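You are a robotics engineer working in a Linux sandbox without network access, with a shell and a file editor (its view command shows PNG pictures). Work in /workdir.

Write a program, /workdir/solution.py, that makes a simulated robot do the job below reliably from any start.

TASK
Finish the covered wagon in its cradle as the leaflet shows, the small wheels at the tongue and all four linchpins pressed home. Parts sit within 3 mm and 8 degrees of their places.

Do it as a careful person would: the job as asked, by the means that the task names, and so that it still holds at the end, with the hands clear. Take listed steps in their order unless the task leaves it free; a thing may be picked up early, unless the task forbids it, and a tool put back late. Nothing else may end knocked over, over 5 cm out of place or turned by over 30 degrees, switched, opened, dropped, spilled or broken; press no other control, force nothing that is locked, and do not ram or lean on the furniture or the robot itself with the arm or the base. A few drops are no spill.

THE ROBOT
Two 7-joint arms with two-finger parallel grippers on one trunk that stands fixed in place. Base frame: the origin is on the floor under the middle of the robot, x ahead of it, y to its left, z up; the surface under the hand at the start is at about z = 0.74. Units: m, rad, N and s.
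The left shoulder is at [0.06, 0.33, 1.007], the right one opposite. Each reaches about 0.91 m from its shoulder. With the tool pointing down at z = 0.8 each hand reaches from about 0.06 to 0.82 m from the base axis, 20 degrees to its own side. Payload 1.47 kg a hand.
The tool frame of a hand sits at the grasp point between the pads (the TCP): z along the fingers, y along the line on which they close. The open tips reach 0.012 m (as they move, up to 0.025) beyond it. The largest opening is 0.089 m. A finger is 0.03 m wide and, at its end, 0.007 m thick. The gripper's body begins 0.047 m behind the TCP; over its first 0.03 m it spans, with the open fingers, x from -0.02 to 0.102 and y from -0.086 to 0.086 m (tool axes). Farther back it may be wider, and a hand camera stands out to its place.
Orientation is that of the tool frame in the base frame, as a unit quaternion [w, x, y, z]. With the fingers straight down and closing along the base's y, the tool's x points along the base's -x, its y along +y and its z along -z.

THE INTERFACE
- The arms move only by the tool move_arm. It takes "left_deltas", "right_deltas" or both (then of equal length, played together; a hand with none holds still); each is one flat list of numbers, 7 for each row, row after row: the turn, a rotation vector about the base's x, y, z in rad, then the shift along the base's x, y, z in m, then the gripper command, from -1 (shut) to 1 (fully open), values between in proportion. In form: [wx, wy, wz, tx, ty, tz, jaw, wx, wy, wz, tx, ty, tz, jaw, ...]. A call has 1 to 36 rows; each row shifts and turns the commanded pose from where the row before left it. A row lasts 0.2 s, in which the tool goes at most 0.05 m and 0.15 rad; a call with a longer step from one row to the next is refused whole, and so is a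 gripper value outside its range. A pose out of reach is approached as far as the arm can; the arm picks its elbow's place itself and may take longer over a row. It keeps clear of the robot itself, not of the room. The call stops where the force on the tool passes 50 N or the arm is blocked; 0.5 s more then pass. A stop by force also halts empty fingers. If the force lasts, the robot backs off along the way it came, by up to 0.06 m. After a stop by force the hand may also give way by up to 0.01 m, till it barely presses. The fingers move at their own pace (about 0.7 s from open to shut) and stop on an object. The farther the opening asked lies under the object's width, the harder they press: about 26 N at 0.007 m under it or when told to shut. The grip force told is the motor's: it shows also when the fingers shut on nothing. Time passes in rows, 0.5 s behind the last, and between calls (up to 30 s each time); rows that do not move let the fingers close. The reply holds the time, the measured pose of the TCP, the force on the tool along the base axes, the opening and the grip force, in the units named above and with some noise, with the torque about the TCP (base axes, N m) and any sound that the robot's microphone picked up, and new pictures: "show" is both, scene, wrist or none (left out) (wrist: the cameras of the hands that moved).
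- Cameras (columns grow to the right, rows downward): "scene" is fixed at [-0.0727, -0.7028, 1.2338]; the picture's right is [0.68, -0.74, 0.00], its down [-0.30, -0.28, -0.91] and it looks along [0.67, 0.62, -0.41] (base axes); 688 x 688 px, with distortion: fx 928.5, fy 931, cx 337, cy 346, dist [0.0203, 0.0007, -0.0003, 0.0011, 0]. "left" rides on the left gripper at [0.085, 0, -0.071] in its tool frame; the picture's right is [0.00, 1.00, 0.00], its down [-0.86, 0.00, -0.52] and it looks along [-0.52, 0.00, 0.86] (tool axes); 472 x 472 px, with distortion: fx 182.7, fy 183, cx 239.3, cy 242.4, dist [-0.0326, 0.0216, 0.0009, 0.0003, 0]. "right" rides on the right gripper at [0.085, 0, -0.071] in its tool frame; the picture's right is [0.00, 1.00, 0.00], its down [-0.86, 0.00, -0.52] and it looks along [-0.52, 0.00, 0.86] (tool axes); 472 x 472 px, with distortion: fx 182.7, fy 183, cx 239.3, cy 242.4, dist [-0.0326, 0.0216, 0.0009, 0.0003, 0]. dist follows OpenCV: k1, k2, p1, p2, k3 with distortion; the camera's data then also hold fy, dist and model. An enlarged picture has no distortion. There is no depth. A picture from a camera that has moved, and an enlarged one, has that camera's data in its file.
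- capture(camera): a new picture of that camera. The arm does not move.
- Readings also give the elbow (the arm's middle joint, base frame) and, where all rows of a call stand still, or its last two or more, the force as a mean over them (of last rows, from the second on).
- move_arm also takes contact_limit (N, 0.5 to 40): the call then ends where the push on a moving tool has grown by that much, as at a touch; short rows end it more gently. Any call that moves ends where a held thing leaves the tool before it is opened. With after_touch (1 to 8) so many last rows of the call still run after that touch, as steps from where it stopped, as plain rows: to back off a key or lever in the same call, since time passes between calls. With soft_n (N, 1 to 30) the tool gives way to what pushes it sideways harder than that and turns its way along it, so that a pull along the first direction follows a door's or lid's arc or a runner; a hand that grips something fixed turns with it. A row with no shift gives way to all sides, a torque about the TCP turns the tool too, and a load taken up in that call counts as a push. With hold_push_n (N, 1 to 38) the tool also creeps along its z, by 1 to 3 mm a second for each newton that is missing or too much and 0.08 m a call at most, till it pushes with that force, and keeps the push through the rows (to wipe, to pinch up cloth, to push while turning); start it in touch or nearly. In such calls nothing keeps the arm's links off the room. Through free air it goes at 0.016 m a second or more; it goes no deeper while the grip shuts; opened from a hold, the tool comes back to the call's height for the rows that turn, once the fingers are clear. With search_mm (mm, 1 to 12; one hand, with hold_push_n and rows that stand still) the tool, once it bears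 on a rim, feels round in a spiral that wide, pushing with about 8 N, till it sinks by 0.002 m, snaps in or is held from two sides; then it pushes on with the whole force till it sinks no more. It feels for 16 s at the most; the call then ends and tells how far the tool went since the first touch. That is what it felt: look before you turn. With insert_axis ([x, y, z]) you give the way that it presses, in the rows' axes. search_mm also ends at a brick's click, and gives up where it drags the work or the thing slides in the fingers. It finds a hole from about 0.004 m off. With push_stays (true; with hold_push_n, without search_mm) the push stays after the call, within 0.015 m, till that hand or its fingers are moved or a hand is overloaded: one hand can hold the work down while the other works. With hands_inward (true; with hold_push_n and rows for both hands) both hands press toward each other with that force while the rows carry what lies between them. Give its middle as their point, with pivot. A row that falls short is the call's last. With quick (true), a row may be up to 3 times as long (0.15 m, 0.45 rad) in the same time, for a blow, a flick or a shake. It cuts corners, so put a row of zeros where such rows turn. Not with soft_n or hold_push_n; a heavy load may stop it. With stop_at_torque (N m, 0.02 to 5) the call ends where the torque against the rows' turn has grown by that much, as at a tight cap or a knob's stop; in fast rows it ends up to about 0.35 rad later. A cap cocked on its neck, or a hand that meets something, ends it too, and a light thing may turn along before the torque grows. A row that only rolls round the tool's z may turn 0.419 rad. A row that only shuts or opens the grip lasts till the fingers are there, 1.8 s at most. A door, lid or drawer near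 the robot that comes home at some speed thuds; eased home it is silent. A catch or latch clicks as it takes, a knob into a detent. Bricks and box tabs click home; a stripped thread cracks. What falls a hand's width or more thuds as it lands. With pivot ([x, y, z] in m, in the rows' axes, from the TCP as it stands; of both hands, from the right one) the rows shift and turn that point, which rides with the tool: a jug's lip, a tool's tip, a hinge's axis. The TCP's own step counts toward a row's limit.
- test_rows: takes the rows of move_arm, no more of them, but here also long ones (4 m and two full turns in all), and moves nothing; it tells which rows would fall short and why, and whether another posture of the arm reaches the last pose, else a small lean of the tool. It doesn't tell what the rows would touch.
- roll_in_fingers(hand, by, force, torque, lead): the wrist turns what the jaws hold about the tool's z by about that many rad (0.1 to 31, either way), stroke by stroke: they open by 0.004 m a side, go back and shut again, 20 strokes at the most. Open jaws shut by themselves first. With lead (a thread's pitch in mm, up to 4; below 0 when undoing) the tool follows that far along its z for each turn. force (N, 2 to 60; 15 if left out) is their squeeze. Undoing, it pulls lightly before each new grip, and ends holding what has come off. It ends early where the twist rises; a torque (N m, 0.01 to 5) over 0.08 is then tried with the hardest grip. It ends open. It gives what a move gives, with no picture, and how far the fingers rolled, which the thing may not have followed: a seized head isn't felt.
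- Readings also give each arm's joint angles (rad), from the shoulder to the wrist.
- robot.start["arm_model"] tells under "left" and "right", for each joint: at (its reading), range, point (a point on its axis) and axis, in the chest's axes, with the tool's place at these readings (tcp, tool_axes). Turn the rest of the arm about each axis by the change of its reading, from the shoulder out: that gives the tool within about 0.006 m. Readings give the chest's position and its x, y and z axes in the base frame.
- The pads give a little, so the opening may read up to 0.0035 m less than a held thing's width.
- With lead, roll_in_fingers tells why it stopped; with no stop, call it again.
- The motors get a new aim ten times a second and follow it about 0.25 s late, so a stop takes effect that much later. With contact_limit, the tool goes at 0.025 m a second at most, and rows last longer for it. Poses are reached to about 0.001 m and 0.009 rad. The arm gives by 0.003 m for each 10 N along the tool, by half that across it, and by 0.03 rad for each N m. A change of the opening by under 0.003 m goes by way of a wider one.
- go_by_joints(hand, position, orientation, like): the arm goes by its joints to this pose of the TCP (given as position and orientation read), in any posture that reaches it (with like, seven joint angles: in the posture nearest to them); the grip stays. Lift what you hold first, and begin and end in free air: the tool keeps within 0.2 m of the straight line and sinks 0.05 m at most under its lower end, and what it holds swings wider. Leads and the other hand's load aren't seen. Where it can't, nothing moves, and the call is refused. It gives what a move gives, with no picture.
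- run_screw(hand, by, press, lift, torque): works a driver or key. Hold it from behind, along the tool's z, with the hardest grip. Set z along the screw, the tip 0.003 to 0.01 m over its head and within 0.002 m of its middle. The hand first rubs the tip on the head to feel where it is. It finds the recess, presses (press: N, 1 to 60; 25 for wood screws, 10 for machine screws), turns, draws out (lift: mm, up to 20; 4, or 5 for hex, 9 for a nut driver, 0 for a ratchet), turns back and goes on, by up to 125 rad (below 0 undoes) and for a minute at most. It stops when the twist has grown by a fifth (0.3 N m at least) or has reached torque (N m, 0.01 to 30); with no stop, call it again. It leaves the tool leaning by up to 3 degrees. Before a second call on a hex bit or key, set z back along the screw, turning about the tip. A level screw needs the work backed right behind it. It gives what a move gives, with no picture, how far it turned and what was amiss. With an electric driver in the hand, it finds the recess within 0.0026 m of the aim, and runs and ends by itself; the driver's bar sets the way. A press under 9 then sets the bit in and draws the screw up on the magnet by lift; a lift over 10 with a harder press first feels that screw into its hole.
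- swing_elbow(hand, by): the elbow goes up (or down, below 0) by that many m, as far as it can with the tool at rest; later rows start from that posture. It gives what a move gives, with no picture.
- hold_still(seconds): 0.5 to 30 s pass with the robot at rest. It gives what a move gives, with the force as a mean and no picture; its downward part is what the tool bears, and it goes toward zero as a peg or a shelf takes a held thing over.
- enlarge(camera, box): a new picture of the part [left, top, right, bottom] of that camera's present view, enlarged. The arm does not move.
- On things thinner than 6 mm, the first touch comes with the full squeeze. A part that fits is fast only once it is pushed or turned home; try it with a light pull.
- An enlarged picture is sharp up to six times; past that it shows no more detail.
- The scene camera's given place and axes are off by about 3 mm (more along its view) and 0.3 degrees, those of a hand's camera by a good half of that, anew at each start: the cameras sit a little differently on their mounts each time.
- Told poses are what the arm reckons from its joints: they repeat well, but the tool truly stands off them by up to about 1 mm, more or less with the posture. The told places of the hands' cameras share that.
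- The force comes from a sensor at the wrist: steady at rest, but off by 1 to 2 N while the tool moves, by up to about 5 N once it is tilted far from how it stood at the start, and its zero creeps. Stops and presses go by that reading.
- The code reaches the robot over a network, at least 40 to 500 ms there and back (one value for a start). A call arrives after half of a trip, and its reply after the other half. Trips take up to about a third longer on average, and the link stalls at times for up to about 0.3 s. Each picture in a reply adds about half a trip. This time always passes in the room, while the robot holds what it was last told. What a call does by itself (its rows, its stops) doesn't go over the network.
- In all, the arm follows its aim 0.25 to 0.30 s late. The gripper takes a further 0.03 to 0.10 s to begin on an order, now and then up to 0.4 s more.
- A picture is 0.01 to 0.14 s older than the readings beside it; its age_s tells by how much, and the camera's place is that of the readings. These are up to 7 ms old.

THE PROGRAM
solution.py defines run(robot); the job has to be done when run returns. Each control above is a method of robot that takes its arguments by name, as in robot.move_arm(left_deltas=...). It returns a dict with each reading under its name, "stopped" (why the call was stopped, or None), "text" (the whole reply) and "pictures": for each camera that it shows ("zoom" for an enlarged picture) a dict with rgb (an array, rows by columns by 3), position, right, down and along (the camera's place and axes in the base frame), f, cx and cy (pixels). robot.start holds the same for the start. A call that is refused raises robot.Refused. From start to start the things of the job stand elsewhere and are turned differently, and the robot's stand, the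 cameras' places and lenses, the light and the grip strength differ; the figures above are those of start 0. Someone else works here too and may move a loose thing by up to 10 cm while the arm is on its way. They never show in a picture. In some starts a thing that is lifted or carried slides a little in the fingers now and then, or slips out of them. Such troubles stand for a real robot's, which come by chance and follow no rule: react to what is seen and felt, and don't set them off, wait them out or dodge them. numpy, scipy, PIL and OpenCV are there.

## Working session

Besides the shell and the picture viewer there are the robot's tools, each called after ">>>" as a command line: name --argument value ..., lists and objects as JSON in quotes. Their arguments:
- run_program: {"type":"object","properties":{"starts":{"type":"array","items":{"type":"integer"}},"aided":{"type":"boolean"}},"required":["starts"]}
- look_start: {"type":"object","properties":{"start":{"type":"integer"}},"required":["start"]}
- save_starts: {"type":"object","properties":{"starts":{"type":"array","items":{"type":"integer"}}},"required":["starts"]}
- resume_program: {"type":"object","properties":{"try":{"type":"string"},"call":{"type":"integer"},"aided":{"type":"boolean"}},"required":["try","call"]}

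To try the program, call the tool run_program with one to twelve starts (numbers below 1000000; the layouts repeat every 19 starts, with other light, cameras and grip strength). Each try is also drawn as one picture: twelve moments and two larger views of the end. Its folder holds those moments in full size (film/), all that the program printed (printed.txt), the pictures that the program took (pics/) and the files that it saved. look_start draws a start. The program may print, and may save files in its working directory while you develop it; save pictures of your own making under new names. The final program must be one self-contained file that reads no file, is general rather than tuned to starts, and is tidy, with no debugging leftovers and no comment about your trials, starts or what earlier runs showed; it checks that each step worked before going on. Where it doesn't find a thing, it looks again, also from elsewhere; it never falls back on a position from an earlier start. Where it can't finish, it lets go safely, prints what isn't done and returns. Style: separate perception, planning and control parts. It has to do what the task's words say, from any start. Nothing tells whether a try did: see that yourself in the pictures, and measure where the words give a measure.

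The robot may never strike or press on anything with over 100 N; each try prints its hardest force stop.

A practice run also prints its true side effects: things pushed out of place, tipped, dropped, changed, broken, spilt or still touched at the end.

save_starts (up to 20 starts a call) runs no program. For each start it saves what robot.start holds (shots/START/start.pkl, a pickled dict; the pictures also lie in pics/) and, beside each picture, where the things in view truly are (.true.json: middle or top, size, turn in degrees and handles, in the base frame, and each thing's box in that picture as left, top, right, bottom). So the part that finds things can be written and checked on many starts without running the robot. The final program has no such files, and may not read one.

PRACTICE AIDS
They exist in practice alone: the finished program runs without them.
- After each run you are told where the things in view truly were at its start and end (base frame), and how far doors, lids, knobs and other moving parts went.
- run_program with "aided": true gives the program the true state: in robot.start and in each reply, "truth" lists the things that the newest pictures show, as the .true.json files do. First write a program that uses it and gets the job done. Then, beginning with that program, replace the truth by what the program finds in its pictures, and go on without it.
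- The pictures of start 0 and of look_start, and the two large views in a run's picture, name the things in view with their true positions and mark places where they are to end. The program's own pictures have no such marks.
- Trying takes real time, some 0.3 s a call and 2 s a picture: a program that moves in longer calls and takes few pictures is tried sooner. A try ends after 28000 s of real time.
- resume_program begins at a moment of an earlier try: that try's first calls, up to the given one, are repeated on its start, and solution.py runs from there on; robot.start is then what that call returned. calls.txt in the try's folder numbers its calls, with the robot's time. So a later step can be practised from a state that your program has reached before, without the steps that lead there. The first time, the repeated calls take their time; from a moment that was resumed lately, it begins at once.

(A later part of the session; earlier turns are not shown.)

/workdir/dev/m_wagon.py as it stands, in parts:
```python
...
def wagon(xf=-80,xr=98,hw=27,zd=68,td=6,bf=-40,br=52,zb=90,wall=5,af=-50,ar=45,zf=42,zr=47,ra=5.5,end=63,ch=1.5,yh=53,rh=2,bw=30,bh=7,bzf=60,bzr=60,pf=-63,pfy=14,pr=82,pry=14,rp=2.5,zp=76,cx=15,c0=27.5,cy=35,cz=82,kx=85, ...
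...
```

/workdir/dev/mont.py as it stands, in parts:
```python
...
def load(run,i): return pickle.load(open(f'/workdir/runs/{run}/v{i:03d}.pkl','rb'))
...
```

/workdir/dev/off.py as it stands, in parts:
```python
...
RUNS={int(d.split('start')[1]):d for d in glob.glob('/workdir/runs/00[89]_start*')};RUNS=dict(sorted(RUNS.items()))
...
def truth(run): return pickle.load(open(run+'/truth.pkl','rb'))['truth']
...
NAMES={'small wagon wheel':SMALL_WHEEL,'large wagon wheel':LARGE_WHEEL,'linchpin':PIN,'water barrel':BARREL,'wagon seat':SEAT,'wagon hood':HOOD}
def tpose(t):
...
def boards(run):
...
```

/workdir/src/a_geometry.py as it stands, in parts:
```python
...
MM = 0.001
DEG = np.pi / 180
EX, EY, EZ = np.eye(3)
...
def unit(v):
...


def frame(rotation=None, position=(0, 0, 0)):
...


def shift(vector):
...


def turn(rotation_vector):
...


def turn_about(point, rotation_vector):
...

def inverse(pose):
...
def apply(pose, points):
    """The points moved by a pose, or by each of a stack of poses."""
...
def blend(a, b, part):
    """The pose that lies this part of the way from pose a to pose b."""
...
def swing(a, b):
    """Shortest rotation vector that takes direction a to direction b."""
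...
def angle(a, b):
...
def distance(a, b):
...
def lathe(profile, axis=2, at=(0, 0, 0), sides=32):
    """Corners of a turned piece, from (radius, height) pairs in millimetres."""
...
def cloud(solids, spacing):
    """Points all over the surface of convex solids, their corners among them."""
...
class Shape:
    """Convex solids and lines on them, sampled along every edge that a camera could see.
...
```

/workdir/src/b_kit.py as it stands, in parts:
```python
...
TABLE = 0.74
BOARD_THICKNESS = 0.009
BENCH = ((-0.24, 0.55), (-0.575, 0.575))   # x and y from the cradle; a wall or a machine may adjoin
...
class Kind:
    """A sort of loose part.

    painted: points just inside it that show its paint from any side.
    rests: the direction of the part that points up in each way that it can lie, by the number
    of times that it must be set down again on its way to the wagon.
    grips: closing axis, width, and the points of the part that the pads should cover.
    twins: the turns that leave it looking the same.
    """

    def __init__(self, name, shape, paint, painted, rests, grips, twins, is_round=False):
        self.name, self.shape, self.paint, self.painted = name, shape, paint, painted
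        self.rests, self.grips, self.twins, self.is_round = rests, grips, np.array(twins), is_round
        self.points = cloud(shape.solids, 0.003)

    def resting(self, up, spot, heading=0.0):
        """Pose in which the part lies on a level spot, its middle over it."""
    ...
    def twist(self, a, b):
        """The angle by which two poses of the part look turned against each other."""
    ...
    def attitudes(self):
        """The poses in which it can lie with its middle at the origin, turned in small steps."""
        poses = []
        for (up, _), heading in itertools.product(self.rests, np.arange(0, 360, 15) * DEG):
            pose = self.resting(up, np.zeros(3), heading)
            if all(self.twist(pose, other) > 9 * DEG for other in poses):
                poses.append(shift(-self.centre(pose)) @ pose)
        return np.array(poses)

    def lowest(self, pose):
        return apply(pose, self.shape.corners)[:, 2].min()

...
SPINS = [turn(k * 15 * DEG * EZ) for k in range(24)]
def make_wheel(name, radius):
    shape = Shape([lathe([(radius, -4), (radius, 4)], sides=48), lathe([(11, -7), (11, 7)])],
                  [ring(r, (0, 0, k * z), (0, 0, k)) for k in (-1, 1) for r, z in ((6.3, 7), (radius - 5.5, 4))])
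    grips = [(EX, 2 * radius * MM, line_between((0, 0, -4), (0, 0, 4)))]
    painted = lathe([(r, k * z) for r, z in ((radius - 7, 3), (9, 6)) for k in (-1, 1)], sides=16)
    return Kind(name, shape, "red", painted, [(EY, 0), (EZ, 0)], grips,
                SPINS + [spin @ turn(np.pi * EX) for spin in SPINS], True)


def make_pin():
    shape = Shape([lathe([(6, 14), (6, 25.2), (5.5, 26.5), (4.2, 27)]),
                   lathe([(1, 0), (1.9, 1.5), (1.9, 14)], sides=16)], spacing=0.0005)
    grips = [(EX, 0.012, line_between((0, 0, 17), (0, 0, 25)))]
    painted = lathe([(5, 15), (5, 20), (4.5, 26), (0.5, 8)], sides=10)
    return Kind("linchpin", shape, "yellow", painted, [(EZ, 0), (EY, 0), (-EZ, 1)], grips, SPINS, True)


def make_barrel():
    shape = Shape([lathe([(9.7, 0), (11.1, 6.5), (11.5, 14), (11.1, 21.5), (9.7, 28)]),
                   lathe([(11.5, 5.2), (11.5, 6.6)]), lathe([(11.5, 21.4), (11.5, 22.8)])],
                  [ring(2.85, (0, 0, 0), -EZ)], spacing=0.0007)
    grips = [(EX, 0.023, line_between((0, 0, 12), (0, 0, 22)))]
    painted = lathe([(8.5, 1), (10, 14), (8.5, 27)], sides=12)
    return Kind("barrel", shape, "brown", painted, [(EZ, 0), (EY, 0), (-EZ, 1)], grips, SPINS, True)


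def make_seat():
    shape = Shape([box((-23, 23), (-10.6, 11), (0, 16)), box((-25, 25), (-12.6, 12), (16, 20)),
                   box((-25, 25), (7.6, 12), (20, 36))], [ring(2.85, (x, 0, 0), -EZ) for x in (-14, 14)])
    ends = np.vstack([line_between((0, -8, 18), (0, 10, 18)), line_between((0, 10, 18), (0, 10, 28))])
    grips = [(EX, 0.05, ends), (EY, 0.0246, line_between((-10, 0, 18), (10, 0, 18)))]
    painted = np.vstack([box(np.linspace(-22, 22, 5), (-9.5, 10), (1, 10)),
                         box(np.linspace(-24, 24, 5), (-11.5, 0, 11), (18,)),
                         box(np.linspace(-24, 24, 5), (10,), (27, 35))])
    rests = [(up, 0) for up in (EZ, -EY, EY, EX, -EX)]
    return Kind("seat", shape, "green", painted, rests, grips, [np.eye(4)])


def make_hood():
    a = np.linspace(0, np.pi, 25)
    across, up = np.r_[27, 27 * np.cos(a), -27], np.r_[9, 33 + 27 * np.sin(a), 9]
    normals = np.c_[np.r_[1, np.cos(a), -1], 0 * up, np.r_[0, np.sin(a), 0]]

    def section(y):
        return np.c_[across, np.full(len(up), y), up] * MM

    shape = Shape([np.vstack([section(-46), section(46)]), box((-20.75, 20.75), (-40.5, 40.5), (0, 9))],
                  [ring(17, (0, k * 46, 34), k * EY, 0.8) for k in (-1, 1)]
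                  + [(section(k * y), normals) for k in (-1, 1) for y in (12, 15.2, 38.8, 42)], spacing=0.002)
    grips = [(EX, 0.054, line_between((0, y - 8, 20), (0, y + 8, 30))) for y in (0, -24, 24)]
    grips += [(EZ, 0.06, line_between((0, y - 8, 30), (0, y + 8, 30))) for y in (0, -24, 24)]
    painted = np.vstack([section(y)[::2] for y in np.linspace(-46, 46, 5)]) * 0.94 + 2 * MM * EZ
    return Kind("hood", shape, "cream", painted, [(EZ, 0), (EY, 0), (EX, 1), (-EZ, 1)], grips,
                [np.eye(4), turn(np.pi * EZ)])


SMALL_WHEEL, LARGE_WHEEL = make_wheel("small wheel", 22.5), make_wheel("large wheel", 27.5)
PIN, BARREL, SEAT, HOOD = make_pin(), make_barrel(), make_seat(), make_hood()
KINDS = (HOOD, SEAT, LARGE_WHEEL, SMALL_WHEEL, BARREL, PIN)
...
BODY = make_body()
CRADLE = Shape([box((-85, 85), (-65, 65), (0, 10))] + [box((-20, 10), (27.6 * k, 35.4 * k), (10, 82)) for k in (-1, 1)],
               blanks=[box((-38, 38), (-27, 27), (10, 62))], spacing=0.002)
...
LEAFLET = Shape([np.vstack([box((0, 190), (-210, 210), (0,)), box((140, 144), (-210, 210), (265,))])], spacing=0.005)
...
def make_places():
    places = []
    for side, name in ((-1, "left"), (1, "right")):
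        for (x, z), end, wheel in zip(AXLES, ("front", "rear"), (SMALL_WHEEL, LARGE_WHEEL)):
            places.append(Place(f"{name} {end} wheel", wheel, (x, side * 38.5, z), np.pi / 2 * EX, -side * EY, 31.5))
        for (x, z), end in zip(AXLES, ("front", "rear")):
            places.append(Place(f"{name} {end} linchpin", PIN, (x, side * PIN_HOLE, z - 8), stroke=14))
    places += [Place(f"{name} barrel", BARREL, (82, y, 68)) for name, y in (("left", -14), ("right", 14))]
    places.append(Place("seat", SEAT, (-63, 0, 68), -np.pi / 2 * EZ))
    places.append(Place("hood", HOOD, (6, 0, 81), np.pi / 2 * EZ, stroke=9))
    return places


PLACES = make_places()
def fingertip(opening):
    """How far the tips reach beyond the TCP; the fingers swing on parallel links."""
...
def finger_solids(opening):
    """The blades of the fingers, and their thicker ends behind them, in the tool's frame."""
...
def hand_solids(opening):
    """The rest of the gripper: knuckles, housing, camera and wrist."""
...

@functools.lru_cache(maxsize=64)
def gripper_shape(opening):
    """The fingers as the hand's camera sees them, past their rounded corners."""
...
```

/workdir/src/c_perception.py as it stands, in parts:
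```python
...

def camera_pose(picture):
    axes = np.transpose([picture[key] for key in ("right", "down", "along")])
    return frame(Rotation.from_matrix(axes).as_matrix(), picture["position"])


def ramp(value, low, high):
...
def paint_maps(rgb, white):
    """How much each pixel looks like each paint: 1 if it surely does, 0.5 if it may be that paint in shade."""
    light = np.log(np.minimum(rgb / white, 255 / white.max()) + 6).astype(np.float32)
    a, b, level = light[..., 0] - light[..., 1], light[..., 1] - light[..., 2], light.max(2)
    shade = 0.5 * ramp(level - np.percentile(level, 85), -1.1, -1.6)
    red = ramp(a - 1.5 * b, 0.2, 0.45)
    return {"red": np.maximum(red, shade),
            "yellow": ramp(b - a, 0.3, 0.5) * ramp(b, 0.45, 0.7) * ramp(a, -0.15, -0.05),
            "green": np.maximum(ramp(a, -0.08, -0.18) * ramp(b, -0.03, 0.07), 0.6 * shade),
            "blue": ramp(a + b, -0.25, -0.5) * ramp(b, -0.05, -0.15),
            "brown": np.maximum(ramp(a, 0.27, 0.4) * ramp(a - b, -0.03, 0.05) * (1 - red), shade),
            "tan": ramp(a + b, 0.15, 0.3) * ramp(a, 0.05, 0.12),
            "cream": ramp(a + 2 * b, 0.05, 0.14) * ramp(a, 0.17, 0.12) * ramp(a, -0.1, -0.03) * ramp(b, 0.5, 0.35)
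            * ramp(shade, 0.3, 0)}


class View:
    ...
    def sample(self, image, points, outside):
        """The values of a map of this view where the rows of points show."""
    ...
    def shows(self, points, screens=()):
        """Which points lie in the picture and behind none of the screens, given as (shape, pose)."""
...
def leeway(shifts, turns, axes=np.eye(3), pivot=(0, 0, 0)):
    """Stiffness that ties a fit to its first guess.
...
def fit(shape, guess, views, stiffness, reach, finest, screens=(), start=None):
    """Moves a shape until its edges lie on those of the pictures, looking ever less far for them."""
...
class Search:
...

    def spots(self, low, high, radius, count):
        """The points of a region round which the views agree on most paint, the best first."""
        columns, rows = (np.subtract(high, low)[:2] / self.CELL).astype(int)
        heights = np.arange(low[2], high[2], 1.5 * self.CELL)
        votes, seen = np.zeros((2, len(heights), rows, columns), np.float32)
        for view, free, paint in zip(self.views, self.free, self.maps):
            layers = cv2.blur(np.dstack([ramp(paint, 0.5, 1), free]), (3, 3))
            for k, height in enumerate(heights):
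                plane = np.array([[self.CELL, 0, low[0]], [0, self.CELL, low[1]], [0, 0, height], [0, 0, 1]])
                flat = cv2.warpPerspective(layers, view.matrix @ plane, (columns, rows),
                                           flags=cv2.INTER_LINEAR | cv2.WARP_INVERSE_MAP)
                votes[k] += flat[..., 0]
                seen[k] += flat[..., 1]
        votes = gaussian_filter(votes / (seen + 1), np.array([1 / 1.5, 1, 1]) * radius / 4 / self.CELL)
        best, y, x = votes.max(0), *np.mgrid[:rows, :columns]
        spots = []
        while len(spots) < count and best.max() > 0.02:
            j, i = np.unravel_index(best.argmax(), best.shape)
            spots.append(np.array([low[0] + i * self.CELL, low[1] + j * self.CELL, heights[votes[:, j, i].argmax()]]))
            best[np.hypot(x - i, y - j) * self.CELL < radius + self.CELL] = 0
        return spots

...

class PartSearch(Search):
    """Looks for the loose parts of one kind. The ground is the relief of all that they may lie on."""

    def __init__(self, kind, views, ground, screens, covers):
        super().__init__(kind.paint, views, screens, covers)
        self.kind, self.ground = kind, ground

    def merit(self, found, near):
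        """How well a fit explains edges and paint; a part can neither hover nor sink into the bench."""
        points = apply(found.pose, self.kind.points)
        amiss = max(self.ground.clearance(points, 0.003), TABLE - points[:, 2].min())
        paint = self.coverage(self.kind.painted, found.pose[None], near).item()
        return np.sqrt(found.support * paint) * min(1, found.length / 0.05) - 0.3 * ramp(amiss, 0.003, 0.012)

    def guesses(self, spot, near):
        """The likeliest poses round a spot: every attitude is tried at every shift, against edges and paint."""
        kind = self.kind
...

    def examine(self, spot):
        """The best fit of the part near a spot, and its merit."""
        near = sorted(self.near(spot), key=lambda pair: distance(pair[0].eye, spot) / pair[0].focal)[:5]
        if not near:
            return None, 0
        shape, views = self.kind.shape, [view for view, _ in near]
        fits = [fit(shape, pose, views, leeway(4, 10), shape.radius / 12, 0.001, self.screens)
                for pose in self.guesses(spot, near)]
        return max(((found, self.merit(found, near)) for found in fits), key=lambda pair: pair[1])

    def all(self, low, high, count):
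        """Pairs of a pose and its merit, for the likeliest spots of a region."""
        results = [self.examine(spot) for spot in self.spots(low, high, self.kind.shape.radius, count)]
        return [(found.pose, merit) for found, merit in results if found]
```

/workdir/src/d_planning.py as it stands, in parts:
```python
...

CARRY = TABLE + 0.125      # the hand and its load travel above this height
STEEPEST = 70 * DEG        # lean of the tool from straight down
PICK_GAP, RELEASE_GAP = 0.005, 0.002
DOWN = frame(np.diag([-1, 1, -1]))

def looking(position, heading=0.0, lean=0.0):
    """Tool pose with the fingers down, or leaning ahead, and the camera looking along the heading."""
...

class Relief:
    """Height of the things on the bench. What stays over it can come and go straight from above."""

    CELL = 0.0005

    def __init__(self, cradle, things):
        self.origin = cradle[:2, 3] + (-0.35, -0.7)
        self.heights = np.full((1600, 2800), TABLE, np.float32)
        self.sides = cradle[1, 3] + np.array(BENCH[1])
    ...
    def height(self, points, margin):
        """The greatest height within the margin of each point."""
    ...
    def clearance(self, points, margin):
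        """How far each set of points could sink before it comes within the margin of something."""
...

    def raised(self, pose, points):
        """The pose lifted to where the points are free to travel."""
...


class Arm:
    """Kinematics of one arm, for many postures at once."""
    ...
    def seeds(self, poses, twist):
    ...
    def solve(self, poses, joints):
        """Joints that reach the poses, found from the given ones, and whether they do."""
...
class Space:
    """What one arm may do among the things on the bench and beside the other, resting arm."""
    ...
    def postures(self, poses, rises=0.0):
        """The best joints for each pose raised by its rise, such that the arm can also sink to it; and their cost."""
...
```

```bash
cd /workdir; head -32 runs/007_start0/printed.txt | cut -c1-120; grep -n -A14 -m1 "linchpin" runs/006_start0/printed.txt | cut -c1-130 | head -5; grep -n -B14 -A3 -m2 "snap" runs/006_start0/printed.txt | cut -c1-130
```

```text
after joints [ 0.3  -0.1  -0.4  -0.08 -0.08  0.08]
zero [ 0.3  -0.1  -0.2  -0.   -0.16  0.08]
zero [ 0.3  -0.1  -0.2  -0.   -0.16  0.08]
zero [ 0.3  -0.1  -0.2  -0.   -0.16  0.08]
hold [ 0.3  -0.1  -0.2  -0.   -0.16  0.08]
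hold [ 0.3  -0.1  -0.2  -0.   -0.16  0.08]
step 0 0.25 [ 0.05 -0.1  -0.2  -0.   -0.16  0.08]
step 0 0.25 [-0.2  -0.1  -0.2  -0.   -0.16  0.08]
step 0 0.25 [-0.45 -0.1  -0.2  -0.   -0.16  0.08]
step 0 0.25 [-0.7  -0.1  -0.2  -0.   -0.16  0.08]
step 0 0.25 [-0.95 -0.1  -0.2  -0.   -0.16  0.08]
step 0 -0.25 [-0.7  -0.1  -0.2  -0.   -0.16  0.08]
step 0 -0.25 [-0.45 -0.1  -0.2  -0.   -0.16  0.08]
step 0 -0.25 [-0.2  -0.1  -0.2  -0.   -0.16  0.08]
step 0 -0.25 [ 0.05 -0.1  -0.2  -0.   -0.16  0.08]
step 0 -0.25 [ 0.3  -0.1  -0.2  -0.   -0.16  0.08]
step 2 0.25 [ 0.3  -0.1  -0.45 -0.   -0.16  0.08]
step 2 0.25 [ 0.3  -0.1  -0.7  -0.   -0.16  0.08]
step 2 0.25 [ 0.5   0.1   0.15 -0.   -0.16  0.08]
step 2 0.25 [ 0.4   0.   -0.2  -0.   -0.16  0.08]
step 2 0.25 [ 0.4   0.   -0.45 -0.   -0.16  0.08]
step 2 -0.25 [ 0.4   0.   -0.2  -0.   -0.16  0.08]
step 2 -0.25 [ 0.4   0.    0.05 -0.   -0.16  0.08]
step 2 -0.25 [ 0.4   0.    0.3  -0.   -0.16  0.08]
step 2 -0.25 [ 0.4   0.    0.55 -0.   -0.16  0.08]
step 2 -0.25 [ 0.3   0.1  -0.2  -0.08 -0.24  0.08]
[0.01 0.   0.  ] [ 0.2   0.2   0.2  -0.   -0.16  0.08] [-0.1   0.3   0.1  -0.   -0.16  0.08]
[-0.01  0.    0.  ] [ 0.2  -0.2  -0.4  -0.08 -0.24  0.16] [ 0.4  -0.3  -0.4  -0.   -0.16  0.16]
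[0.   0.01 0.  ] [ 0.1  -0.2  -0.3  -0.08 -0.24  0.16] [ 0.2  -0.3  -0.1  -0.   -0.16  0.08]
[ 0.   -0.01  0.  ] [-0.4   0.1   0.   -0.   -0.16  0.08] [-0.3   0.3   0.1  -0.   -0.16  0.08]
[0.   0.   0.01] [-0.3   0.4  -0.2  -0.   -0.16  0.08] [-0.2   0.4  -0.2  -0.   -0.16  0.08]
[ 0.    0.   -0.01] [-0.2   0.4   0.2  -0.08 -0.08  0.08] [-0.3   0.4   0.4  -0.   -0.16  0.08]
56:   TRUTH linchpin [-50. -53.  49.] 136.0 2
57-   TRUTH wagon body [-11.   0.  64.] -90.0 2
58-open [-50.4 -60.2  76. ] F [0.1, -0.1, -0.2] T [0.01, 0.02, 0.01] w 0.0196 0.2 None []
59-   TRUTH linchpin [-50. -53.  50.] 136.0 0
60-grip [  81.7 -335.6   41.2] F [0.0, -0.2, 0.4] T [0.03, 0.0, 0.01] w 0.0121 26.3 None []
37-grip [ -68.4 -261.5   51.1] F [0.1, -0.2, 0.2] T [0.05, 0.02, 0.01] w 0.0121 26.1 None []
38-lift [ -69.2 -261.9   90.4] F [0.3, 0.1, 0.0] T [-0.01, 0.05, 0.01] w 0.0121 25.7 None []
39-pic 6 held 1243.9
40-pic 7 before 1114.2
41-rest [-50.2 -61.4  94.2] F [0.0, -0.2, 0.3] T [0.03, 0.01, 0.01] w 0.0121 26.0 None []
42-in [-50.1 -61.3  92.2] F [0.1, -0.2, 0.3] T [0.03, 0.02, 0.01] w 0.0121 25.7 None []
43-in [-50.4 -61.2  90.3] F [-0.3, 0.2, 0.4] T [0.04, 0.02, 0.02] w 0.0121 25.8 None []
44-in [-50.1 -61.3  89. ] F [-1.5, 1.0, 2.1] T [0.12, 0.11, 0.03] w 0.0121 25.6 None []
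45-in [-49.9 -61.4  87.7] F [-0.9, 0.2, 2.8] T [0.06, 0.06, 0.03] w 0.0121 25.7 None []
46-in [-50.2 -61.5  85.2] F [-0.2, 0.1, 2.1] T [0.05, 0.01, 0.0] w 0.0121 25.6 None []
47-in [-50.  -61.2  83.9] F [-0.6, -0.5, 3.7] T [0.06, 0.09, 0.01] w 0.0121 25.8 None []
48-in [-50.1 -61.1  83.2] F [-1.3, -0.8, 5.2] T [0.05, 0.08, 0.02] w 0.0121 26.0 None []
49-in [-49.9 -60.9  82.1] F [-1.8, -0.9, 6.5] T [0.04, 0.09, 0.02] w 0.0121 25.7 None []
50-in [-49.9 -61.   79.8] F [-1.3, 1.1, 5.5] T [0.09, 0.05, 0.03] w 0.0121 26.3 None []
51:in [-50.  -60.8  77.6] F [-1.7, 0.6, 6.7] T [0.12, 0.1, 0.04] w 0.0121 26.0 None ['heard: snap']
52-in [-49.9 -60.7  77.3] F [-2.8, 0.0, 9.5] T [0.11, 0.15, 0.05] w 0.0121 26.0 None []
53-in [-49.9 -60.4  77.1] F [-3.0, -1.4, 11.8] T [0.09, 0.15, 0.04] w 0.0121 25.6 None []
54-in [-50.  -60.2  75.8] F [-4.8, -1.3, 13.9] T [0.17, 0.18, 0.05] w 0.0121 26.1 None []
--
60-grip [  81.7 -335.6   41.2] F [0.0, -0.2, 0.4] T [0.03, 0.0, 0.01] w 0.0121 26.3 None []
61-lift [  81.3 -335.7   81.3] F [-0.3, -0.4, 0.3] T [0.05, -0.04, 0.02] w 0.0121 25.8 None []
62-pic 9 held 1225.1
63-pic 10 before 1114.2
64-rest [ 44.5 -62.3  99. ] F [0.0, -0.2, 0.3] T [0.02, 0.0, 0.01] w 0.0121 26.0 None []
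65-in [ 44.4 -62.4  97. ] F [-0.1, -0.1, 0.2] T [0.04, -0.02, 0.01] w 0.0121 26.0 None []
66-in [ 44.4 -62.   94.7] F [-0.5, 0.1, 0.3] T [0.06, -0.01, 0.01] w 0.0121 25.6 None []
67-in [ 44.1 -62.1  93.1] F [-0.4, 0.1, 1.5] T [0.03, -0.01, 0.01] w 0.0121 25.8 None []
68-in [ 44.2 -62.   91.9] F [-0.4, 0.1, 2.7] T [0.02, 0.0, 0.01] w 0.0121 25.8 None []
69-in [ 44.3 -61.6  89. ] F [0.1, 0.4, 1.8] T [0.03, -0.03, 0.01] w 0.0121 26.0 None []
70-in [ 44.3 -61.5  88.5] F [-0.6, 0.1, 2.9] T [0.03, 0.01, 0.02] w 0.0121 25.6 None []
71-in [ 44.3 -60.9  87.1] F [-1.4, 0.5, 4.0] T [0.05, 0.0, 0.03] w 0.0121 26.1 None []
72-in [ 44.4 -60.9  86.3] F [-1.6, 1.0, 5.8] T [0.06, 0.04, 0.03] w 0.0121 26.1 None []
73-in [ 44.5 -60.9  85.3] F [-2.1, 0.6, 7.1] T [0.07, 0.11, 0.04] w 0.0121 25.5 None []
74:in [ 44.5 -60.6  82.5] F [-1.7, 0.9, 5.6] T [0.07, 0.02, 0.03] w 0.0121 26.3 None ['heard: snap']
75-in [ 44.7 -60.7  81.3] F [-2.6, 0.2, 7.5] T [0.11, 0.06, 0.05] w 0.0121 26.0 None []
76-in [ 44.8 -60.4  81. ] F [-4.0, -0.4, 9.9] T [0.13, 0.12, 0.06] w 0.0121 25.8 None []
77-in [ 44.8 -60.4  80.8] F [-3.8, 0.0, 12.3] T [0.13, 0.11, 0.05] w 0.0121 26.6 None []
```

```bash
cd /workdir; python3 - <<'E'
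p='src/b_kit.py';s=open(p).read()
s=s.replace('''    rests: the direction of the part that points up in each way that it can lie, by the number
    of times that it must be set down again on its way to the wagon.
''','''    steady, shaky: the directions of the part that may point up as it lies; it is only set down steady.
''')
s=s.replace('''paint, painted, rests, grips, twins, is_round=False):''','''paint, painted, steady, shaky, grips, twins):''')
s=s.replace('''        self.rests, self.grips, self.twins, self.is_round = rests, grips, np.array(twins), is_round
''','''        self.steady, self.rests, self.grips = steady, steady + shaky, grips
        self.twins, self.is_round = np.array(twins), len(twins) > 2
''')
s=s.replace("for (up, _), heading in itertools.product(self.rests","for up, heading in itertools.product(self.rests")
s=s.replace('''[(EY, 0), (EZ, 0)], grips,
                SPINS + [spin @ turn(np.pi * EX) for spin in SPINS], True)''','''[EZ], [EY], grips, SPINS + [spin @ turn(np.pi * EX) for spin in SPINS])''')
s=s.replace('''"yellow", painted, [(EZ, 0), (EY, 0), (-EZ, 1)], grips, SPINS, True)''','''"yellow", painted, [EY], [EZ, -EZ], grips, SPINS)''')
s=s.replace('''"brown", painted, [(EZ, 0), (EY, 0), (-EZ, 1)], grips, SPINS, True)''','''"brown", painted, [EZ, EY], [-EZ], grips, SPINS)''')
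s=s.replace('''    rests = [(up, 0) for up in (EZ, -EY, EY, EX, -EX)]
    return Kind("seat", shape, "green", painted, rests, grips, [np.eye(4)])''','''    return Kind("seat", shape, "green", painted, [EZ, -EY], [EY, EX, -EX], grips, [np.eye(4)])''')
s=s.replace('''[(EZ, 0), (EY, 0), (EX, 1), (-EZ, 1)], grips,
                [np.eye(4), turn(np.pi * EZ)])''','''[EZ, EY], [EX, -EZ], grips, [np.eye(4), turn(np.pi * EZ)])''')
s=s.replace('''    def lowest(self, pose):''','''    def levelled(self, pose, tolerance):
        """The pose set straight about the part's middle, if it is that near to a way of lying."""
        if self.is_round:
            across = np.cross(EZ, pose[:3, 2])
            pose = pose @ turn(EZ * np.arctan2(across @ pose[:3, 1], across @ pose[:3, 0]))
        ups = np.array([pose[:3, :3] @ twin[:3, :3] @ up for twin in self.twins for up in self.rests])
        up = ups[ups[:, 2].argmax()]
        return turn_about(self.centre(pose), swing(up, EZ)) @ pose if angle(up, EZ) < tolerance else pose

    def lowest(self, pose):''')
s=s.replace('''(x, side * 38.5, z), np.pi / 2 * EX, -side * EY, 31.5)''','''(x, side * 39.5, z), np.pi / 2 * EX, -side * EY, 30.5)''')
s+='''

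class Part:
    """A part of the kit, where it was last seen or left."""

    def __init__(self, kind, pose):
        self.kind, self.pose = kind, pose

    @property
    def centre(self):
        return self.kind.centre(self.pose)


class Bench:
    """All that is known to be on the bench. Parts on the wagon are kept in the wagon's frame."""

    def __init__(self, wagon):
        self.wagon, self.furniture, self.loose, self.mounted = wagon, [], [], {}

    @property
    def cradle(self):
        heading = np.arctan2(self.wagon[1, 0], self.wagon[0, 0])
        return shift((*self.wagon[:2, 3], TABLE)) @ turn(heading * EZ)

    def things(self, without=(), loose=True):
        """Shapes and poses; the wagon's body, a loose part or a place may be left out."""
        things = {BODY: (BODY, self.wagon), CRADLE: (CRADLE, self.cradle)}
        things.update({place: (place.kind.shape, self.wagon @ pose) for place, pose in self.mounted.items()})
        things.update({part: (part.kind.shape, part.pose) for part in self.loose if loose})
        return [thing for key, thing in things.items() if key not in without] + self.furniture
'''
open(p,'w').write(s)

p='src/c_perception.py';s=open(p).read()
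s=s.replace("ramp(a, 0.27, 0.4) * ramp(a - b, -0.03, 0.05)","ramp(a, 0.28, 0.38) * ramp(a - b, -0.13, -0.04)")
s=s.replace('''    def spots(self, low, high, radius, count):
        """The points of a region round which the views agree on most paint, the best first."""''','''    def spots(self, low, high, radius, count, ground=None):
        """The points of a region, over the ground, round which the views agree on most paint; the best first."""''')
s=s.replace('''        votes = gaussian_filter(votes / (seen + 1), np.array([1 / 1.5, 1, 1]) * radius / 4 / self.CELL)
        best, y, x = votes.max(0), *np.mgrid[:rows, :columns]
        spots = []
''','''        y, x = np.mgrid[:rows, :columns]
        if ground:
            votes *= heights[:, None, None] > ground.height(np.dstack([x, y]) * self.CELL + low[:2], 0.003) + 0.002
        votes = gaussian_filter(votes / (seen + 1), np.array([1 / 1.5, 1, 1]) * radius / 4 / self.CELL)
        best, spots = votes.max(0), []
''')
old=s[s.index('class PartSearch(Search):'):s.index('    def merit(self')]
s=s.replace(old,'''class PartSearch(Search):
    """Looks for the loose parts of one kind. The ground is the relief of all that they may lie on."""

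    def __init__(self, kind, views, bench, ground):
        leaflet = [thing for thing in bench.furniture if thing[0] is LEAFLET]
        super().__init__(kind.paint, views, bench.things(loose=False), leaflet)
        self.kind, self.ground = kind, ground

''')
old=s[s.index('    def all(self, low'):]
s=s.replace(old,'''    def candidates(self, low, high, count):
        """Pairs of a merit and a part, for the likeliest spots of a region."""
        results = [self.examine(spot) for spot in self.spots(low, high, self.kind.shape.radius, count, self.ground)]
        return [(merit, Part(self.kind, found.pose)) for found, merit in results if merit > LEAST_MERIT]


def overlap(a, b):
    """Whether two parts would have to share space."""
    points = apply(inverse(a.pose) @ b.pose, b.kind.points)
    return distance(a.centre, b.centre) < 0.008 or (a.kind.shape.gap(points) < 0.001).mean() > 0.12


def hole_down(pose, views):
    """The pose of a barrel, turned over if the pictures show its hole at the other end."""
    spots = np.array(list(itertools.product(np.linspace(-8, 8, 33), repeat=2))) * MM
    spots = np.c_[spots, 0 * spots[:, 0]][np.hypot(*spots.T) < 0.008]
    middle = np.hypot(*spots[:, :2].T) < 0.0045
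    poses = [pose, turn_about(BARREL.centre(pose), np.pi * pose[:3, 0]) @ pose]
    evidence = [0, 0]
    for (k, end), view in itertools.product(enumerate(poses), views):
        facing = unit(end[:3, 3] - view.eye) @ end[:3, 2]
        if facing > 0.25 and view.shows(end[None, :3, 3], [view.gripper])[0]:
            light = view.sample(view.rgb, apply(end, spots), 0)[0, :, 0] + 6
            darkness = np.log(np.median(light) / np.percentile(light[middle], 20))
            evidence[k] += facing * np.log(np.median(light) / 6) * np.clip(darkness - 0.3, -0.3, 0.3)
    return poses[int(np.argmax(evidence))]


def find_parts(bench, ground, views):
    """The parts that are not on the wagon yet, as many of them as the views show."""
    low, high = (bench.cradle[:3, 3] + (*corner, z) for corner, z in zip(np.transpose(BENCH), (0.006, 0.115)))
    high[0] = low[0] + 0.56
    wanted = {kind: sum(place.kind is kind and place not in bench.mounted for place in PLACES) for kind in KINDS}
    candidates = []
    for kind in filter(wanted.get, KINDS):
        alike = sum(count for other, count in wanted.items() if other.paint == kind.paint)
        candidates += PartSearch(kind, views, bench, ground).candidates(low - 0.04 * EX, high, alike + 3)
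    known = [Part(place.kind, bench.wagon @ pose) for place, pose in bench.mounted.items()]
    parts = []
    for _, part in sorted(candidates, key=lambda pair: -pair[0]):
        if wanted[part.kind] and not any(overlap(other, part) for other in known + parts):
            wanted[part.kind] -= 1
            part.pose = part.kind.levelled(part.pose, (22 if part.kind in (PIN, BARREL) else 7) * DEG)
            if part.kind is BARREL:
                part.pose = hole_down(part.pose, views)
            gap = ground.clearance(apply(part.pose, part.kind.points), 0)
            part.pose = shift(-gap * EZ) @ part.pose if abs(gap) < 0.005 else part.pose
            parts.append(part)
    return parts


def find_again(part, bench, ground, views):
    """The exact pose of a part from near, or None if it is not where it was."""
    kind = part.kind
    search = PartSearch(kind, views, bench, ground)
    search.screens = bench.things(without=[part])
    found, merit = search.examine(part.centre, part.pose)
    if merit < LEAST_MERIT:
        return None
    pose = fit(kind.shape, found.pose, views, leeway(2, 4), 0.0012, 0.0002, search.screens).pose
    return kind.levelled(hole_down(pose, views) if kind is BARREL else pose, 3 * DEG)
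''')
s=s.replace('''    def examine(self, spot):
        """The best fit of the part near a spot, and its merit."""''','''    def examine(self, spot, *known):
        """The best fit of the part near a spot, and its merit; poses known from before are tried as well."""''')
s=s.replace("for pose in self.guesses(spot, near)]","for pose in (*known, *self.guesses(spot, near))]")
s=s.replace('''def camera_pose(picture):''','''LEAST_MERIT = 0.36


def camera_pose(picture):''').replace("=====\n\nLEAST","=====\n\nLEAST")
open(p,'w').write(s)

p='src/d_planning.py';s=open(p).read()
s=s.replace('''CARRY = TABLE + 0.125      # the hand and its load travel above this height
''','''CARRY = TABLE + 0.06       # the hand and its load travel above this height
''')
s=s.replace('''PICK_GAP, RELEASE_GAP = 0.005, 0.002
''','''PICK_GAP, RELEASE_GAP = 0.005, 0.002      # from each pad to the part
LEAD = 0.003               # a part waits this far before its hole or peg
''')
old=s[s.index('@functools.lru_cache(maxsize=64)\ndef gripper_points'):s.index('class Relief:')]
s=s.replace(old,'''@functools.lru_cache(maxsize=256)
def gripper_points(opening):
    """Points on the fingers' edges and on the rest of the gripper."""
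    fingers = Shape(finger_solids(opening), spacing=0.004)
    return np.vstack([fingers.points, fingers.corners]), cloud(hand_solids(opening), 0.018)


def outline(opening, kind=None, held=None):
    """Points on the gripper and on what it holds, in the tool's frame."""
    return np.vstack([*gripper_points(round(opening, 3))] + ([apply(held, kind.points)] if kind else []))


''')
s=s.replace('''    def raised(self, pose, points):''','''    def over(self, start, goal, points):
        """Poses that take the points up, over all that lies between, and down to the goal."""
        path = np.array([blend(start, goal, part) for part in np.linspace(0, 1, 15)])
        top = (path[:, 2, 3] + np.clip(0.006 - self.clearance(apply(path, points), 0.006), 0, 0.2)).max()
        return [shift((top - pose[2, 3]) * EZ) @ pose for pose in (start, goal)] + [goal]

    def in_sight(self, eyes, point):
        """Which of the eyes see the point over the things."""
        rays = point + unit(eyes - point)[:, None] * np.linspace(0.008, 0.09, 40)[:, None]
        return self.clearance(rays, 0) > 0

    def flat_spots(self, cradle, radius):
        """Points where there is level ground all round."""
        x, y = np.meshgrid(np.arange(-0.18, 0.13, 0.01), np.arange(-0.48, 0.49, 0.01))
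        spots = apply(cradle, np.c_[x.ravel(), y.ravel(), 0 * x.ravel()])
        rim = lathe([(r * radius / MM, 0) for r in (0.4, 0.7, 1)], sides=16)
        heights = self.height(spots[:, None] + rim, 0.01)
        spots[:, 2] = heights.max(1)
        level = np.abs(self.height(spots[:, None] + rim, 0) - spots[:, 2:]).max(1) < 0.001
        return spots[level & (spots[:, 2] < TABLE + BOARD_THICKNESS + 0.001) & (np.abs(y.ravel()) > 0.1)]

    def raised(self, pose, points):''')
s+='''

class Grasps:
    """Ways to hold a kind of part: its poses in the tool's frame, its widths there, and their costs."""

    SIDES = np.array([0, -4, 4, -7, 7, -9, 9, -10.5, 10.5, -12, 12, -13.5, 13.5]) * MM
    DEPTHS = np.array([3, 4.5, 6.5, 9, 13]) * MM

    def __init__(self, kind, held, widths, costs, groups):
        """The grasps of one group differ only by a small shift."""
        self.kind, self.held, self.widths, self.costs, self.groups = kind, held, widths, costs, groups

    def __getitem__(self, index):
        return Grasps(self.kind, self.held[index], self.widths[index], self.costs[index], self.groups[index])

    @classmethod
    def single(cls, kind, held, width):
        return cls(kind, held[None], np.array([width]), np.zeros(1), np.zeros(1, int))

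    @classmethod
    @functools.lru_cache(maxsize=None)
    def every(cls, kind):
        sides = cls.SIDES if kind.is_round else cls.SIDES[[0, 3, 4]]
        offsets = np.array([(side, 0, -depth) for side in sides for depth in cls.DEPTHS])
        signs = (1,) if kind.is_round else (1, -1)
        rows = []
        ways = itertools.product(kind.grips, signs, np.arange(0, 360, 7.5) * DEG)
        for group, ((axis, width, contact), sign, pitch) in enumerate(ways):
            tip, centre = fingertip(width), contact.mean(0)
            ahead = np.roll(axis, 1)
            held = turn(pitch * EY) @ frame([ahead, sign * axis, np.cross(ahead, sign * axis)]) @ shift(-centre)
            held = np.array([shift(offset + tip * EZ) @ held for offset in offsets])
            points = apply(held, contact)
            inside = np.stack([0.014 - np.abs(points[..., 0]), tip - 0.0014 - points[..., 2]])
            inside = 0.002 - np.linalg.norm(np.maximum(0, 0.002 - inside), axis=0) + np.maximum(0, inside.min(0) - 0.002)
            cover = ramp(inside, -0.0005, 0.0005).mean(1)
            costs = (6 * (1 - cover) + 2 * ramp(inside, 0.005, 0).mean(1) + 30 * np.abs(offsets[:, 0])
                     + 60 * np.linalg.norm(np.cross(centre - kind.shape.middle, axis)))
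            fits = (cover > 0.4) & (apply(held, kind.shape.corners)[..., 2].min(1) > -0.04)
            rows += [(pose, width, cost, group) for pose, cost in zip(held[fits], costs[fits])]
        return cls(kind, *(np.array(column) for column in zip(*rows)))


class Move:
    """One carry of a part by a hand. It ends at its place on the wagon, or else in a pose on the bench."""

    def __init__(self, cost, part, hand, grasp, pick, goal=None):
        self.cost, self.part, self.hand, self.pick, self.goal = cost, part, hand, pick, goal
        self.held, self.width = grasp.held[0], grasp.widths[0]


class Planner:
    """Chooses grasps that serve both where a part lies and where it has to go."""

    TIERS = ((0.004, 0.003, 0), (0.0025, 0.002, 1), (0.0012, 0.0012, 3))      # room beside, room below, cost
    RISE = 0.1

    def __init__(self, relief, spaces, mounts):
        """The relief leaves the part out. Spaces and the cameras' mounts are given for each hand."""
        self.relief, self.spaces, self.mounts = relief, spaces, mounts

    def _crowding(self, tools, width, gap):
        """The cost of the narrowness round the gripper at each tool pose."""
        fingers, rest = gripper_points(round(width + 2 * gap, 3))
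        fingers = np.vstack([fingers, gripper_points(round(width, 3))[0][-32:]])
        costs = np.full(len(tools), np.inf)
        passed = np.flatnonzero(self.relief.clearance(apply(tools, fingers[-64:]), 0.0012) > 0.0012)
        for chunk in np.array_split(passed, len(passed) // 2000 + 1):
            chunk = chunk[self.relief.clearance(apply(tools[chunk], rest), 0.012) > 0.005]
            placed = apply(tools[chunk], fingers)
            for beside, below, cost in self.TIERS:
                clear = self.relief.clearance(placed, beside) > below
                costs[chunk[clear]] = cost
                chunk, placed = chunk[~clear], placed[~clear]
        return costs

    def options(self, grasps, pose, place=None):
        """For each hand, the cost and the best tool pose of each grasp on a part in this pose.

        With a place, the pose is that of the wagon and the part is put on there.
        """
        kind, count = grasps.kind, len(grasps.kind.twins)
        way = pose[:3, :3] @ place.way if place else -EZ
        pose = pose @ place.pose if place else pose
        tools = ((pose @ kind.twins)[None] @ inverse(grasps.held)[:, None]).reshape(-1, 4, 4)
        lean, cant = np.arccos(np.clip(-tools[:, 2, 2], -1, 1)), np.arcsin(np.minimum(1, np.abs(tools[:, 2, 1])))
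        allowed = (lean < STEEPEST) & (cant < (8 if kind.is_round or place else 24) * DEG)
        costs = np.where(allowed, 2 * lean ** 2 + 5 * cant, np.inf)
        for width in np.unique(grasps.widths):
            chosen = np.flatnonzero(allowed & (np.repeat(grasps.widths, count) == width))
            crowding = self._crowding(tools[chosen], width, RELEASE_GAP if place else PICK_GAP)
            if way[2] > -0.5:
                entry = shift(-way * (place.stroke + LEAD)) @ tools[chosen]
                crowding = np.maximum(crowding, self._crowding(entry, width, RELEASE_GAP))
            costs[chosen] += crowding
        chosen = np.flatnonzero(np.isfinite(costs))
        groups = (grasps.groups[:, None] * count + np.arange(count)).ravel()[chosen]
        _, first, member = np.unique(groups, return_index=True, return_inverse=True)
        samples = tools[chosen[first]]
        results = {}
        for hand, space in self.spaces.items():
            total = costs.copy()
            if len(chosen):
                extra = space.postures(samples, self.RISE)[1]
                if place:
                    eyes = (samples @ self.mounts[hand])[:, :3, 3]
                    extra += 1.5 * ~self.relief.in_sight(eyes, pose[:3, 3] - way * place.stroke)
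                total[chosen] += extra[member]
            best = total.reshape(-1, count).argmin(1) + count * np.arange(len(grasps.held))
            results[hand] = total[best], tools[best]
        return results

    def _carry(self, part, grasps, starts, ends):
        """The cheapest move between two sets of options."""
        moves = []
        for hand in self.spaces:
            costs = grasps.costs + starts[hand][0] + ends[hand][0]
            best = costs.argmin()
            moves.append(Move(costs[best], part, hand, grasps[[best]], starts[hand][1][best]))
        return min(moves, key=lambda move: move.cost)

    def _usable(self, grasps, options):
        """The grasps and options that some hand can use."""
        usable = np.flatnonzero(np.isfinite([costs for costs, _ in options.values()]).any(0))
        return grasps[usable], {hand: (costs[usable], tools[usable]) for hand, (costs, tools) in options.items()}

    def direct(self, part, wagon, place):
        """The best move of the part to its place; its cost is infinite if there is none."""
        grasps = Grasps.every(part.kind)
        grasps, starts = self._usable(grasps, self.options(grasps, part.pose))
        return self._carry(part, grasps, starts, self.options(grasps, wagon, place)) if len(grasps.held) else None

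    def perches(self, kind, cradle, near, count):
        """Poses in which a part could be set down, on some free spots near a point."""
        spots = []
        for room in (0.03, 0.015, 0.005):
            free = self.relief.flat_spots(cradle, kind.shape.radius + room)
            home = (near + cradle[:3, 3] - 0.1 * EX) / 2
            for spot in sorted(free, key=lambda spot: distance(spot, near) + distance(spot, home)):
                if len(spots) < count and all(distance(spot, other) > 0.12 for other in spots):
                    spots.append(spot)
        poses = []
        for spot, up, heading in itertools.product(spots, kind.steady, np.arange(0, 360, 45) * DEG):
            pose = kind.resting(up, spot, heading)
            if all(distance(pose[:3, 3], other[:3, 3]) > 0.1 or kind.twist(pose, other) > 0.1 for other in poses):
                poses.append(pose)
        return poses

    def detour(self, part, wagon, place, cradle):
        """The best move to a pose on the bench from which the part can go to its place."""
        every = Grasps.every(part.kind)
        first, starts = self._usable(every, self.options(every, part.pose))
        second, ends = self._usable(every, self.options(every, wagon, place))
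        moves = []
        for pose in self.perches(part.kind, cradle, part.centre, 3) if len(first.held) and len(second.held) else ():
            move = self._carry(part, first, starts, self.options(first, pose))
            if np.isfinite(move.cost):
                move.cost += self._carry(part, second, self.options(second, pose), ends).cost
                move.goal = pose
                moves.append(move)
        return min(moves, key=lambda move: move.cost, default=None)
'''
open(p,'w').write(s)
E
cd dev; cat > t_plan.py <<'E'
from off import *
def setup(s):
    run=RUNS[s];C=cradle(run);start=pickle.load(open(run+'/truth.pkl','rb'))['start']
    b=Bench(C);t=[t for t in truth(run) if 'leaflet' in t['name']][0];L=shift([*t['centre'][:2],TABLE])@turn(EZ*(t['yaw']+90)*DEG)@shift([-0.0965,0,0])
    b.furniture=boards(run)+[(LEAFLET,L)]
    for t in truth(run):
        if t['name'] in NAMES:
            k=NAMES[t['name']];P=tpose(t)
            if 'wheel' not in k.name and t['tilt']>45:
                P=k.resting(-EZ if t['tilt']>150 else {PIN:EY,HOOD:EX,SEAT:-EY}[k],np.array([*t['centre'][:2],t['foot_top_z'][0]+0.001]),t['yaw']*DEG)
            b.loose.append(Part(k,k.levelled(P,0.1)))
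    arms={n:Arm(start,n) for n in('right','left')};links={}
    for n,sd in(('right',-1),('left',1)):
        P=looking((0.3,0.33*sd,1.1),np.pi)[None];links[n]=arms[n].links(arms[n].solve(P,arms[n].seeds(P,0))[0])[0]
    return b,arms,links
MOUNT=shift((0.085,0,-0.071))
def planner(b,arms,links,part):
    r=Relief(b.cradle,b.things([part]));return Planner(r,{n:Space(arms[n],r,links['left' if n=='right' else 'right']) for n in arms},{n:MOUNT for n in arms})
def desc(T): 
    return f"lean{angle(-T[:3,2],EZ)/DEG*np.sign(T[2,0]+1e-9):.0f} cam{np.arctan2(T[1,0],T[0,0])/DEG:.0f}"
def go(s,verbose=False):
    b,arms,links=setup(s);o=f'{s}:'
    for place in PLACES:
        t0=time.time();ms=[planner(b,arms,links,p).direct(p,b.wagon,place) for p in b.loose if p.kind is place.kind]
        m=min([m for m in ms if m],key=lambda m:m.cost,default=None);tag=''
        if m is None or not np.isfinite(m.cost):
            p=[p for p in b.loose if p.kind is place.kind][0];m=planner(b,arms,links,p).detour(p,b.wagon,place,b.cradle);tag='D'
            if m is None: o+=' NONE';b.loose.remove(p);continue
        if verbose:
            c,T=planner(b,arms,links,m.part).options(Grasps.single(place.kind,m.held,m.width),b.wagon,place)[m.hand]
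            k=place.kind;cc=apply(m.held,[g for g in k.grips if g[1]==m.width][0][2].mean(0))
            print(place.name,m.hand,tag,round(m.cost,1),'side,depth',(np.array([cc[0],fingertip(m.width)-cc[2]])*1000).round(1),'pick',desc(m.pick),'place',desc(T[0]),round(c[0],1),f'{time.time()-t0:.1f}s')
        o+=f' {tag}{m.hand[0]}{m.cost:.0f}';b.loose.remove(m.part);b.mounted[place]=place.pose
    return o
if __name__=='__main__':
    if len(sys.argv)>1: go(int(sys.argv[1]),True)
    else:
        from multiprocessing import Pool
        for o in Pool(2).imap(go,list(RUNS)): print(o,flush=True)
E
python3 t_plan.py 0
```

```text
left front linchpin right  1.9 side,depth [0.  6.5] pick lean-7 cam-8 place lean-7 cam-90 1.0 2.5s
left rear linchpin right  3.3 side,depth [-12.    4.5] pick lean-7 cam-90 place lean-7 cam-90 0.0 1.7s
right front linchpin left  3.3 side,depth [-12.    4.5] pick lean-7 cam-113 place lean-7 cam90 0.0 1.0s
right rear linchpin left  13.0 side,depth [13.5  3. ] pick lean-30 cam-102 place lean60 cam-90 5.2 0.3s
left barrel right  0.4 side,depth [0. 9.] pick lean7 cam84 place lean7 cam15 0.0 2.0s
right barrel right  0.7 side,depth [0. 9.] pick lean15 cam126 place lean15 cam90 0.2 0.9s
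seat right  1.2 side,depth [7. 9.] pick lean0 cam132 place lean0 cam0 0.0 0.4s
hood right  0.6 side,depth [0. 9.] pick lean-15 cam5 place lean-15 cam180 0.1 0.6s
```

```bash
cd /workdir; python3 - <<'E'
p='src/d_planning.py';s=open(p).read()
old=s[s.index('@functools.lru_cache(maxsize=256)\ndef gripper_points'):s.index('def outline(')]
s=s.replace(old,'''@functools.lru_cache(maxsize=256)
def gripper_points(opening):
    """Points on the edges of the fingers and knuckles, and on the rest of the gripper."""
    solids = hand_solids(opening)
    fingers, knuckles = Shape(finger_solids(opening), spacing=0.004), Shape(solids[:2], spacing=0.008)
    return np.vstack([fingers.points, fingers.corners, knuckles.points]), cloud(solids[2:], 0.018)


''')
s=s.replace('''        fingers = np.vstack([fingers, gripper_points(round(width, 3))[0][-32:]])
''','''        tips = np.vstack([*finger_solids(width), *finger_solids(width + 2 * gap)])
        fingers = np.vstack([fingers, tips])
''').replace("apply(tools, fingers[-64:])","apply(tools, tips)")
open(p,'w').write(s)
E
cd dev; python3 t_plan.py 0; python3 t_plan.py
```

```text
left front wheel left  7.5 side,depth [-13.5   6.5] pick lean0 cam92 place lean0 cam-90 3.0 0.9s
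left rear wheel right  7.5 side,depth [-13.5   6.5] pick lean0 cam-90 place lean0 cam-90 3.0 0.8s
left front linchpin left  4.2 side,depth [-12.    4.5] pick lean0 cam-113 place lean0 cam-90 1.0 2.4s
left rear linchpin right  4.2 side,depth [-12.    4.5] pick lean0 cam-105 place lean0 cam-90 1.0 1.7s
right front wheel right  7.5 side,depth [-13.5   6.5] pick lean0 cam88 place lean0 cam90 3.0 0.4s
right rear wheel left  7.5 side,depth [-13.5   6.5] pick lean0 cam-90 place lean0 cam90 3.0 0.4s
right front linchpin right  4.2 side,depth [-12.    4.5] pick lean0 cam-143 place lean0 cam90 1.0 1.1s
right rear linchpin left  13.0 side,depth [13.5  3. ] pick lean-30 cam-102 place lean60 cam-90 5.2 0.3s
left barrel right  0.4 side,depth [0. 9.] pick lean7 cam69 place lean7 cam15 0.0 2.4s
right barrel right  0.7 side,depth [0. 9.] pick lean15 cam126 place lean15 cam90 0.2 1.0s
seat right  1.2 side,depth [7. 9.] pick lean0 cam132 place lean0 cam0 0.0 0.4s
hood right  0.6 side,depth [0. 9.] pick lean-15 cam5 place lean-15 cam180 0.1 0.6s
0: l8 r8 l4 r4 r8 l8 r4 l13 r0 r1 r1 r1
1: r8 r8 r4 r4 r8 l8 l4 r6 r0 r1 l1 r0
3: r8 l8 l4 r4 r8 r8 r4 l5 r0 r1 r1 Dr8
4: r8 r8 r4 l4 r8 r8 r4 r7 r0 r0 Dlinf r2
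5: r8 r8 r4 l4 r8 r8 r4 l5 l0 r1 l1 r0
6: l8 l8 l4 r4 r8 r8 r4 NONE l0 r0 l1 r0
7: r8 NONE r4 r4 l9 NONE r5 l7 r1 l9 l2 r1
8: r8 r8 r4 r6 l8 NONE l4 l6 r1 r4 r1 r1
9: r8 l8 l4 r4 r8 r8 r4 r4 r0 l0 l1 r0
10: l8 r8 l4 r4 r8 l8 r4 l13 l1 r1 l1 l0
11: r8 l8 l4 l4 r8 r8 r5 NONE l0 r1 l1 r0
12: r8 r8 r4 r5 l8 l9 l4 r6 r1 NONE l2 r0
13: r8 r8 r4 r4 r8 l8 r6 NONE r0 r1 l1 r0
16: r8 r8 r4 r4 r8 l8 l4 r5 r0 r0 l1 r0
17: l8 l8 l4 l4 r8 r8 r4 r5 l0 r1 r1 r0
```

```bash
cd /workdir/dev; cat > t_dbg.py <<'E'
from t_plan import *
for s,kind in((12,BARREL),(4,SEAT),(8,LARGE_WHEEL)):
    b,arms,links=setup(s);place=[p for p in PLACES if p.kind is kind][-1]
    for p in b.loose:
        if p.kind is kind:
            P=planner(b,arms,links,p);G=Grasps.every(kind)
            n=lambda o:{h:int(np.isfinite(c).sum()) for h,(c,_) in o.items()}
            print(s,kind.name,p.centre,len(G.held),'start',n(P.options(G,p.pose)),'end',n(P.options(G,b.wagon,place)))
            pp=P.perches(kind,b.cradle,p.centre,3);print(len(pp),np.unique([kind.centre(q)[:2].round(2) for q in pp],axis=0).tolist())
E
python3 t_dbg.py
```

```text
12 barrel [0.44 0.22 0.75] 3092 start {'right': 604, 'left': 669} end {'right': 781, 'left': 628}
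27 [[0.42, 0.06], [0.42, 0.18], [0.44, 0.3]]
12 barrel [ 0.44 -0.21  0.76] 3092 start {'right': 412, 'left': 360} end {'right': 781, 'left': 628}
27 [[0.42, -0.35], [0.44, -0.19], [0.45, 0.02]]
4 seat [0.3  0.31 0.75] 2850 start {'right': 0, 'left': 1} end {'right': 407, 'left': 405}
48 [[0.27, 0.09], [0.27, 0.32], [0.37, 0.39]]
8 large wheel [0.67 0.14 0.78] 3096 start {'right': 314, 'left': 1868} end {'right': 0, 'left': 0}
3 [[0.47, 0.33], [0.48, -0.14], [0.65, 0.39]]
8 large wheel [ 0.67 -0.21  0.78] 3096 start {'right': 1306, 'left': 0} end {'right': 0, 'left': 0}
3 [[0.47, -0.39], [0.48, -0.14], [0.77, -0.43]]
```

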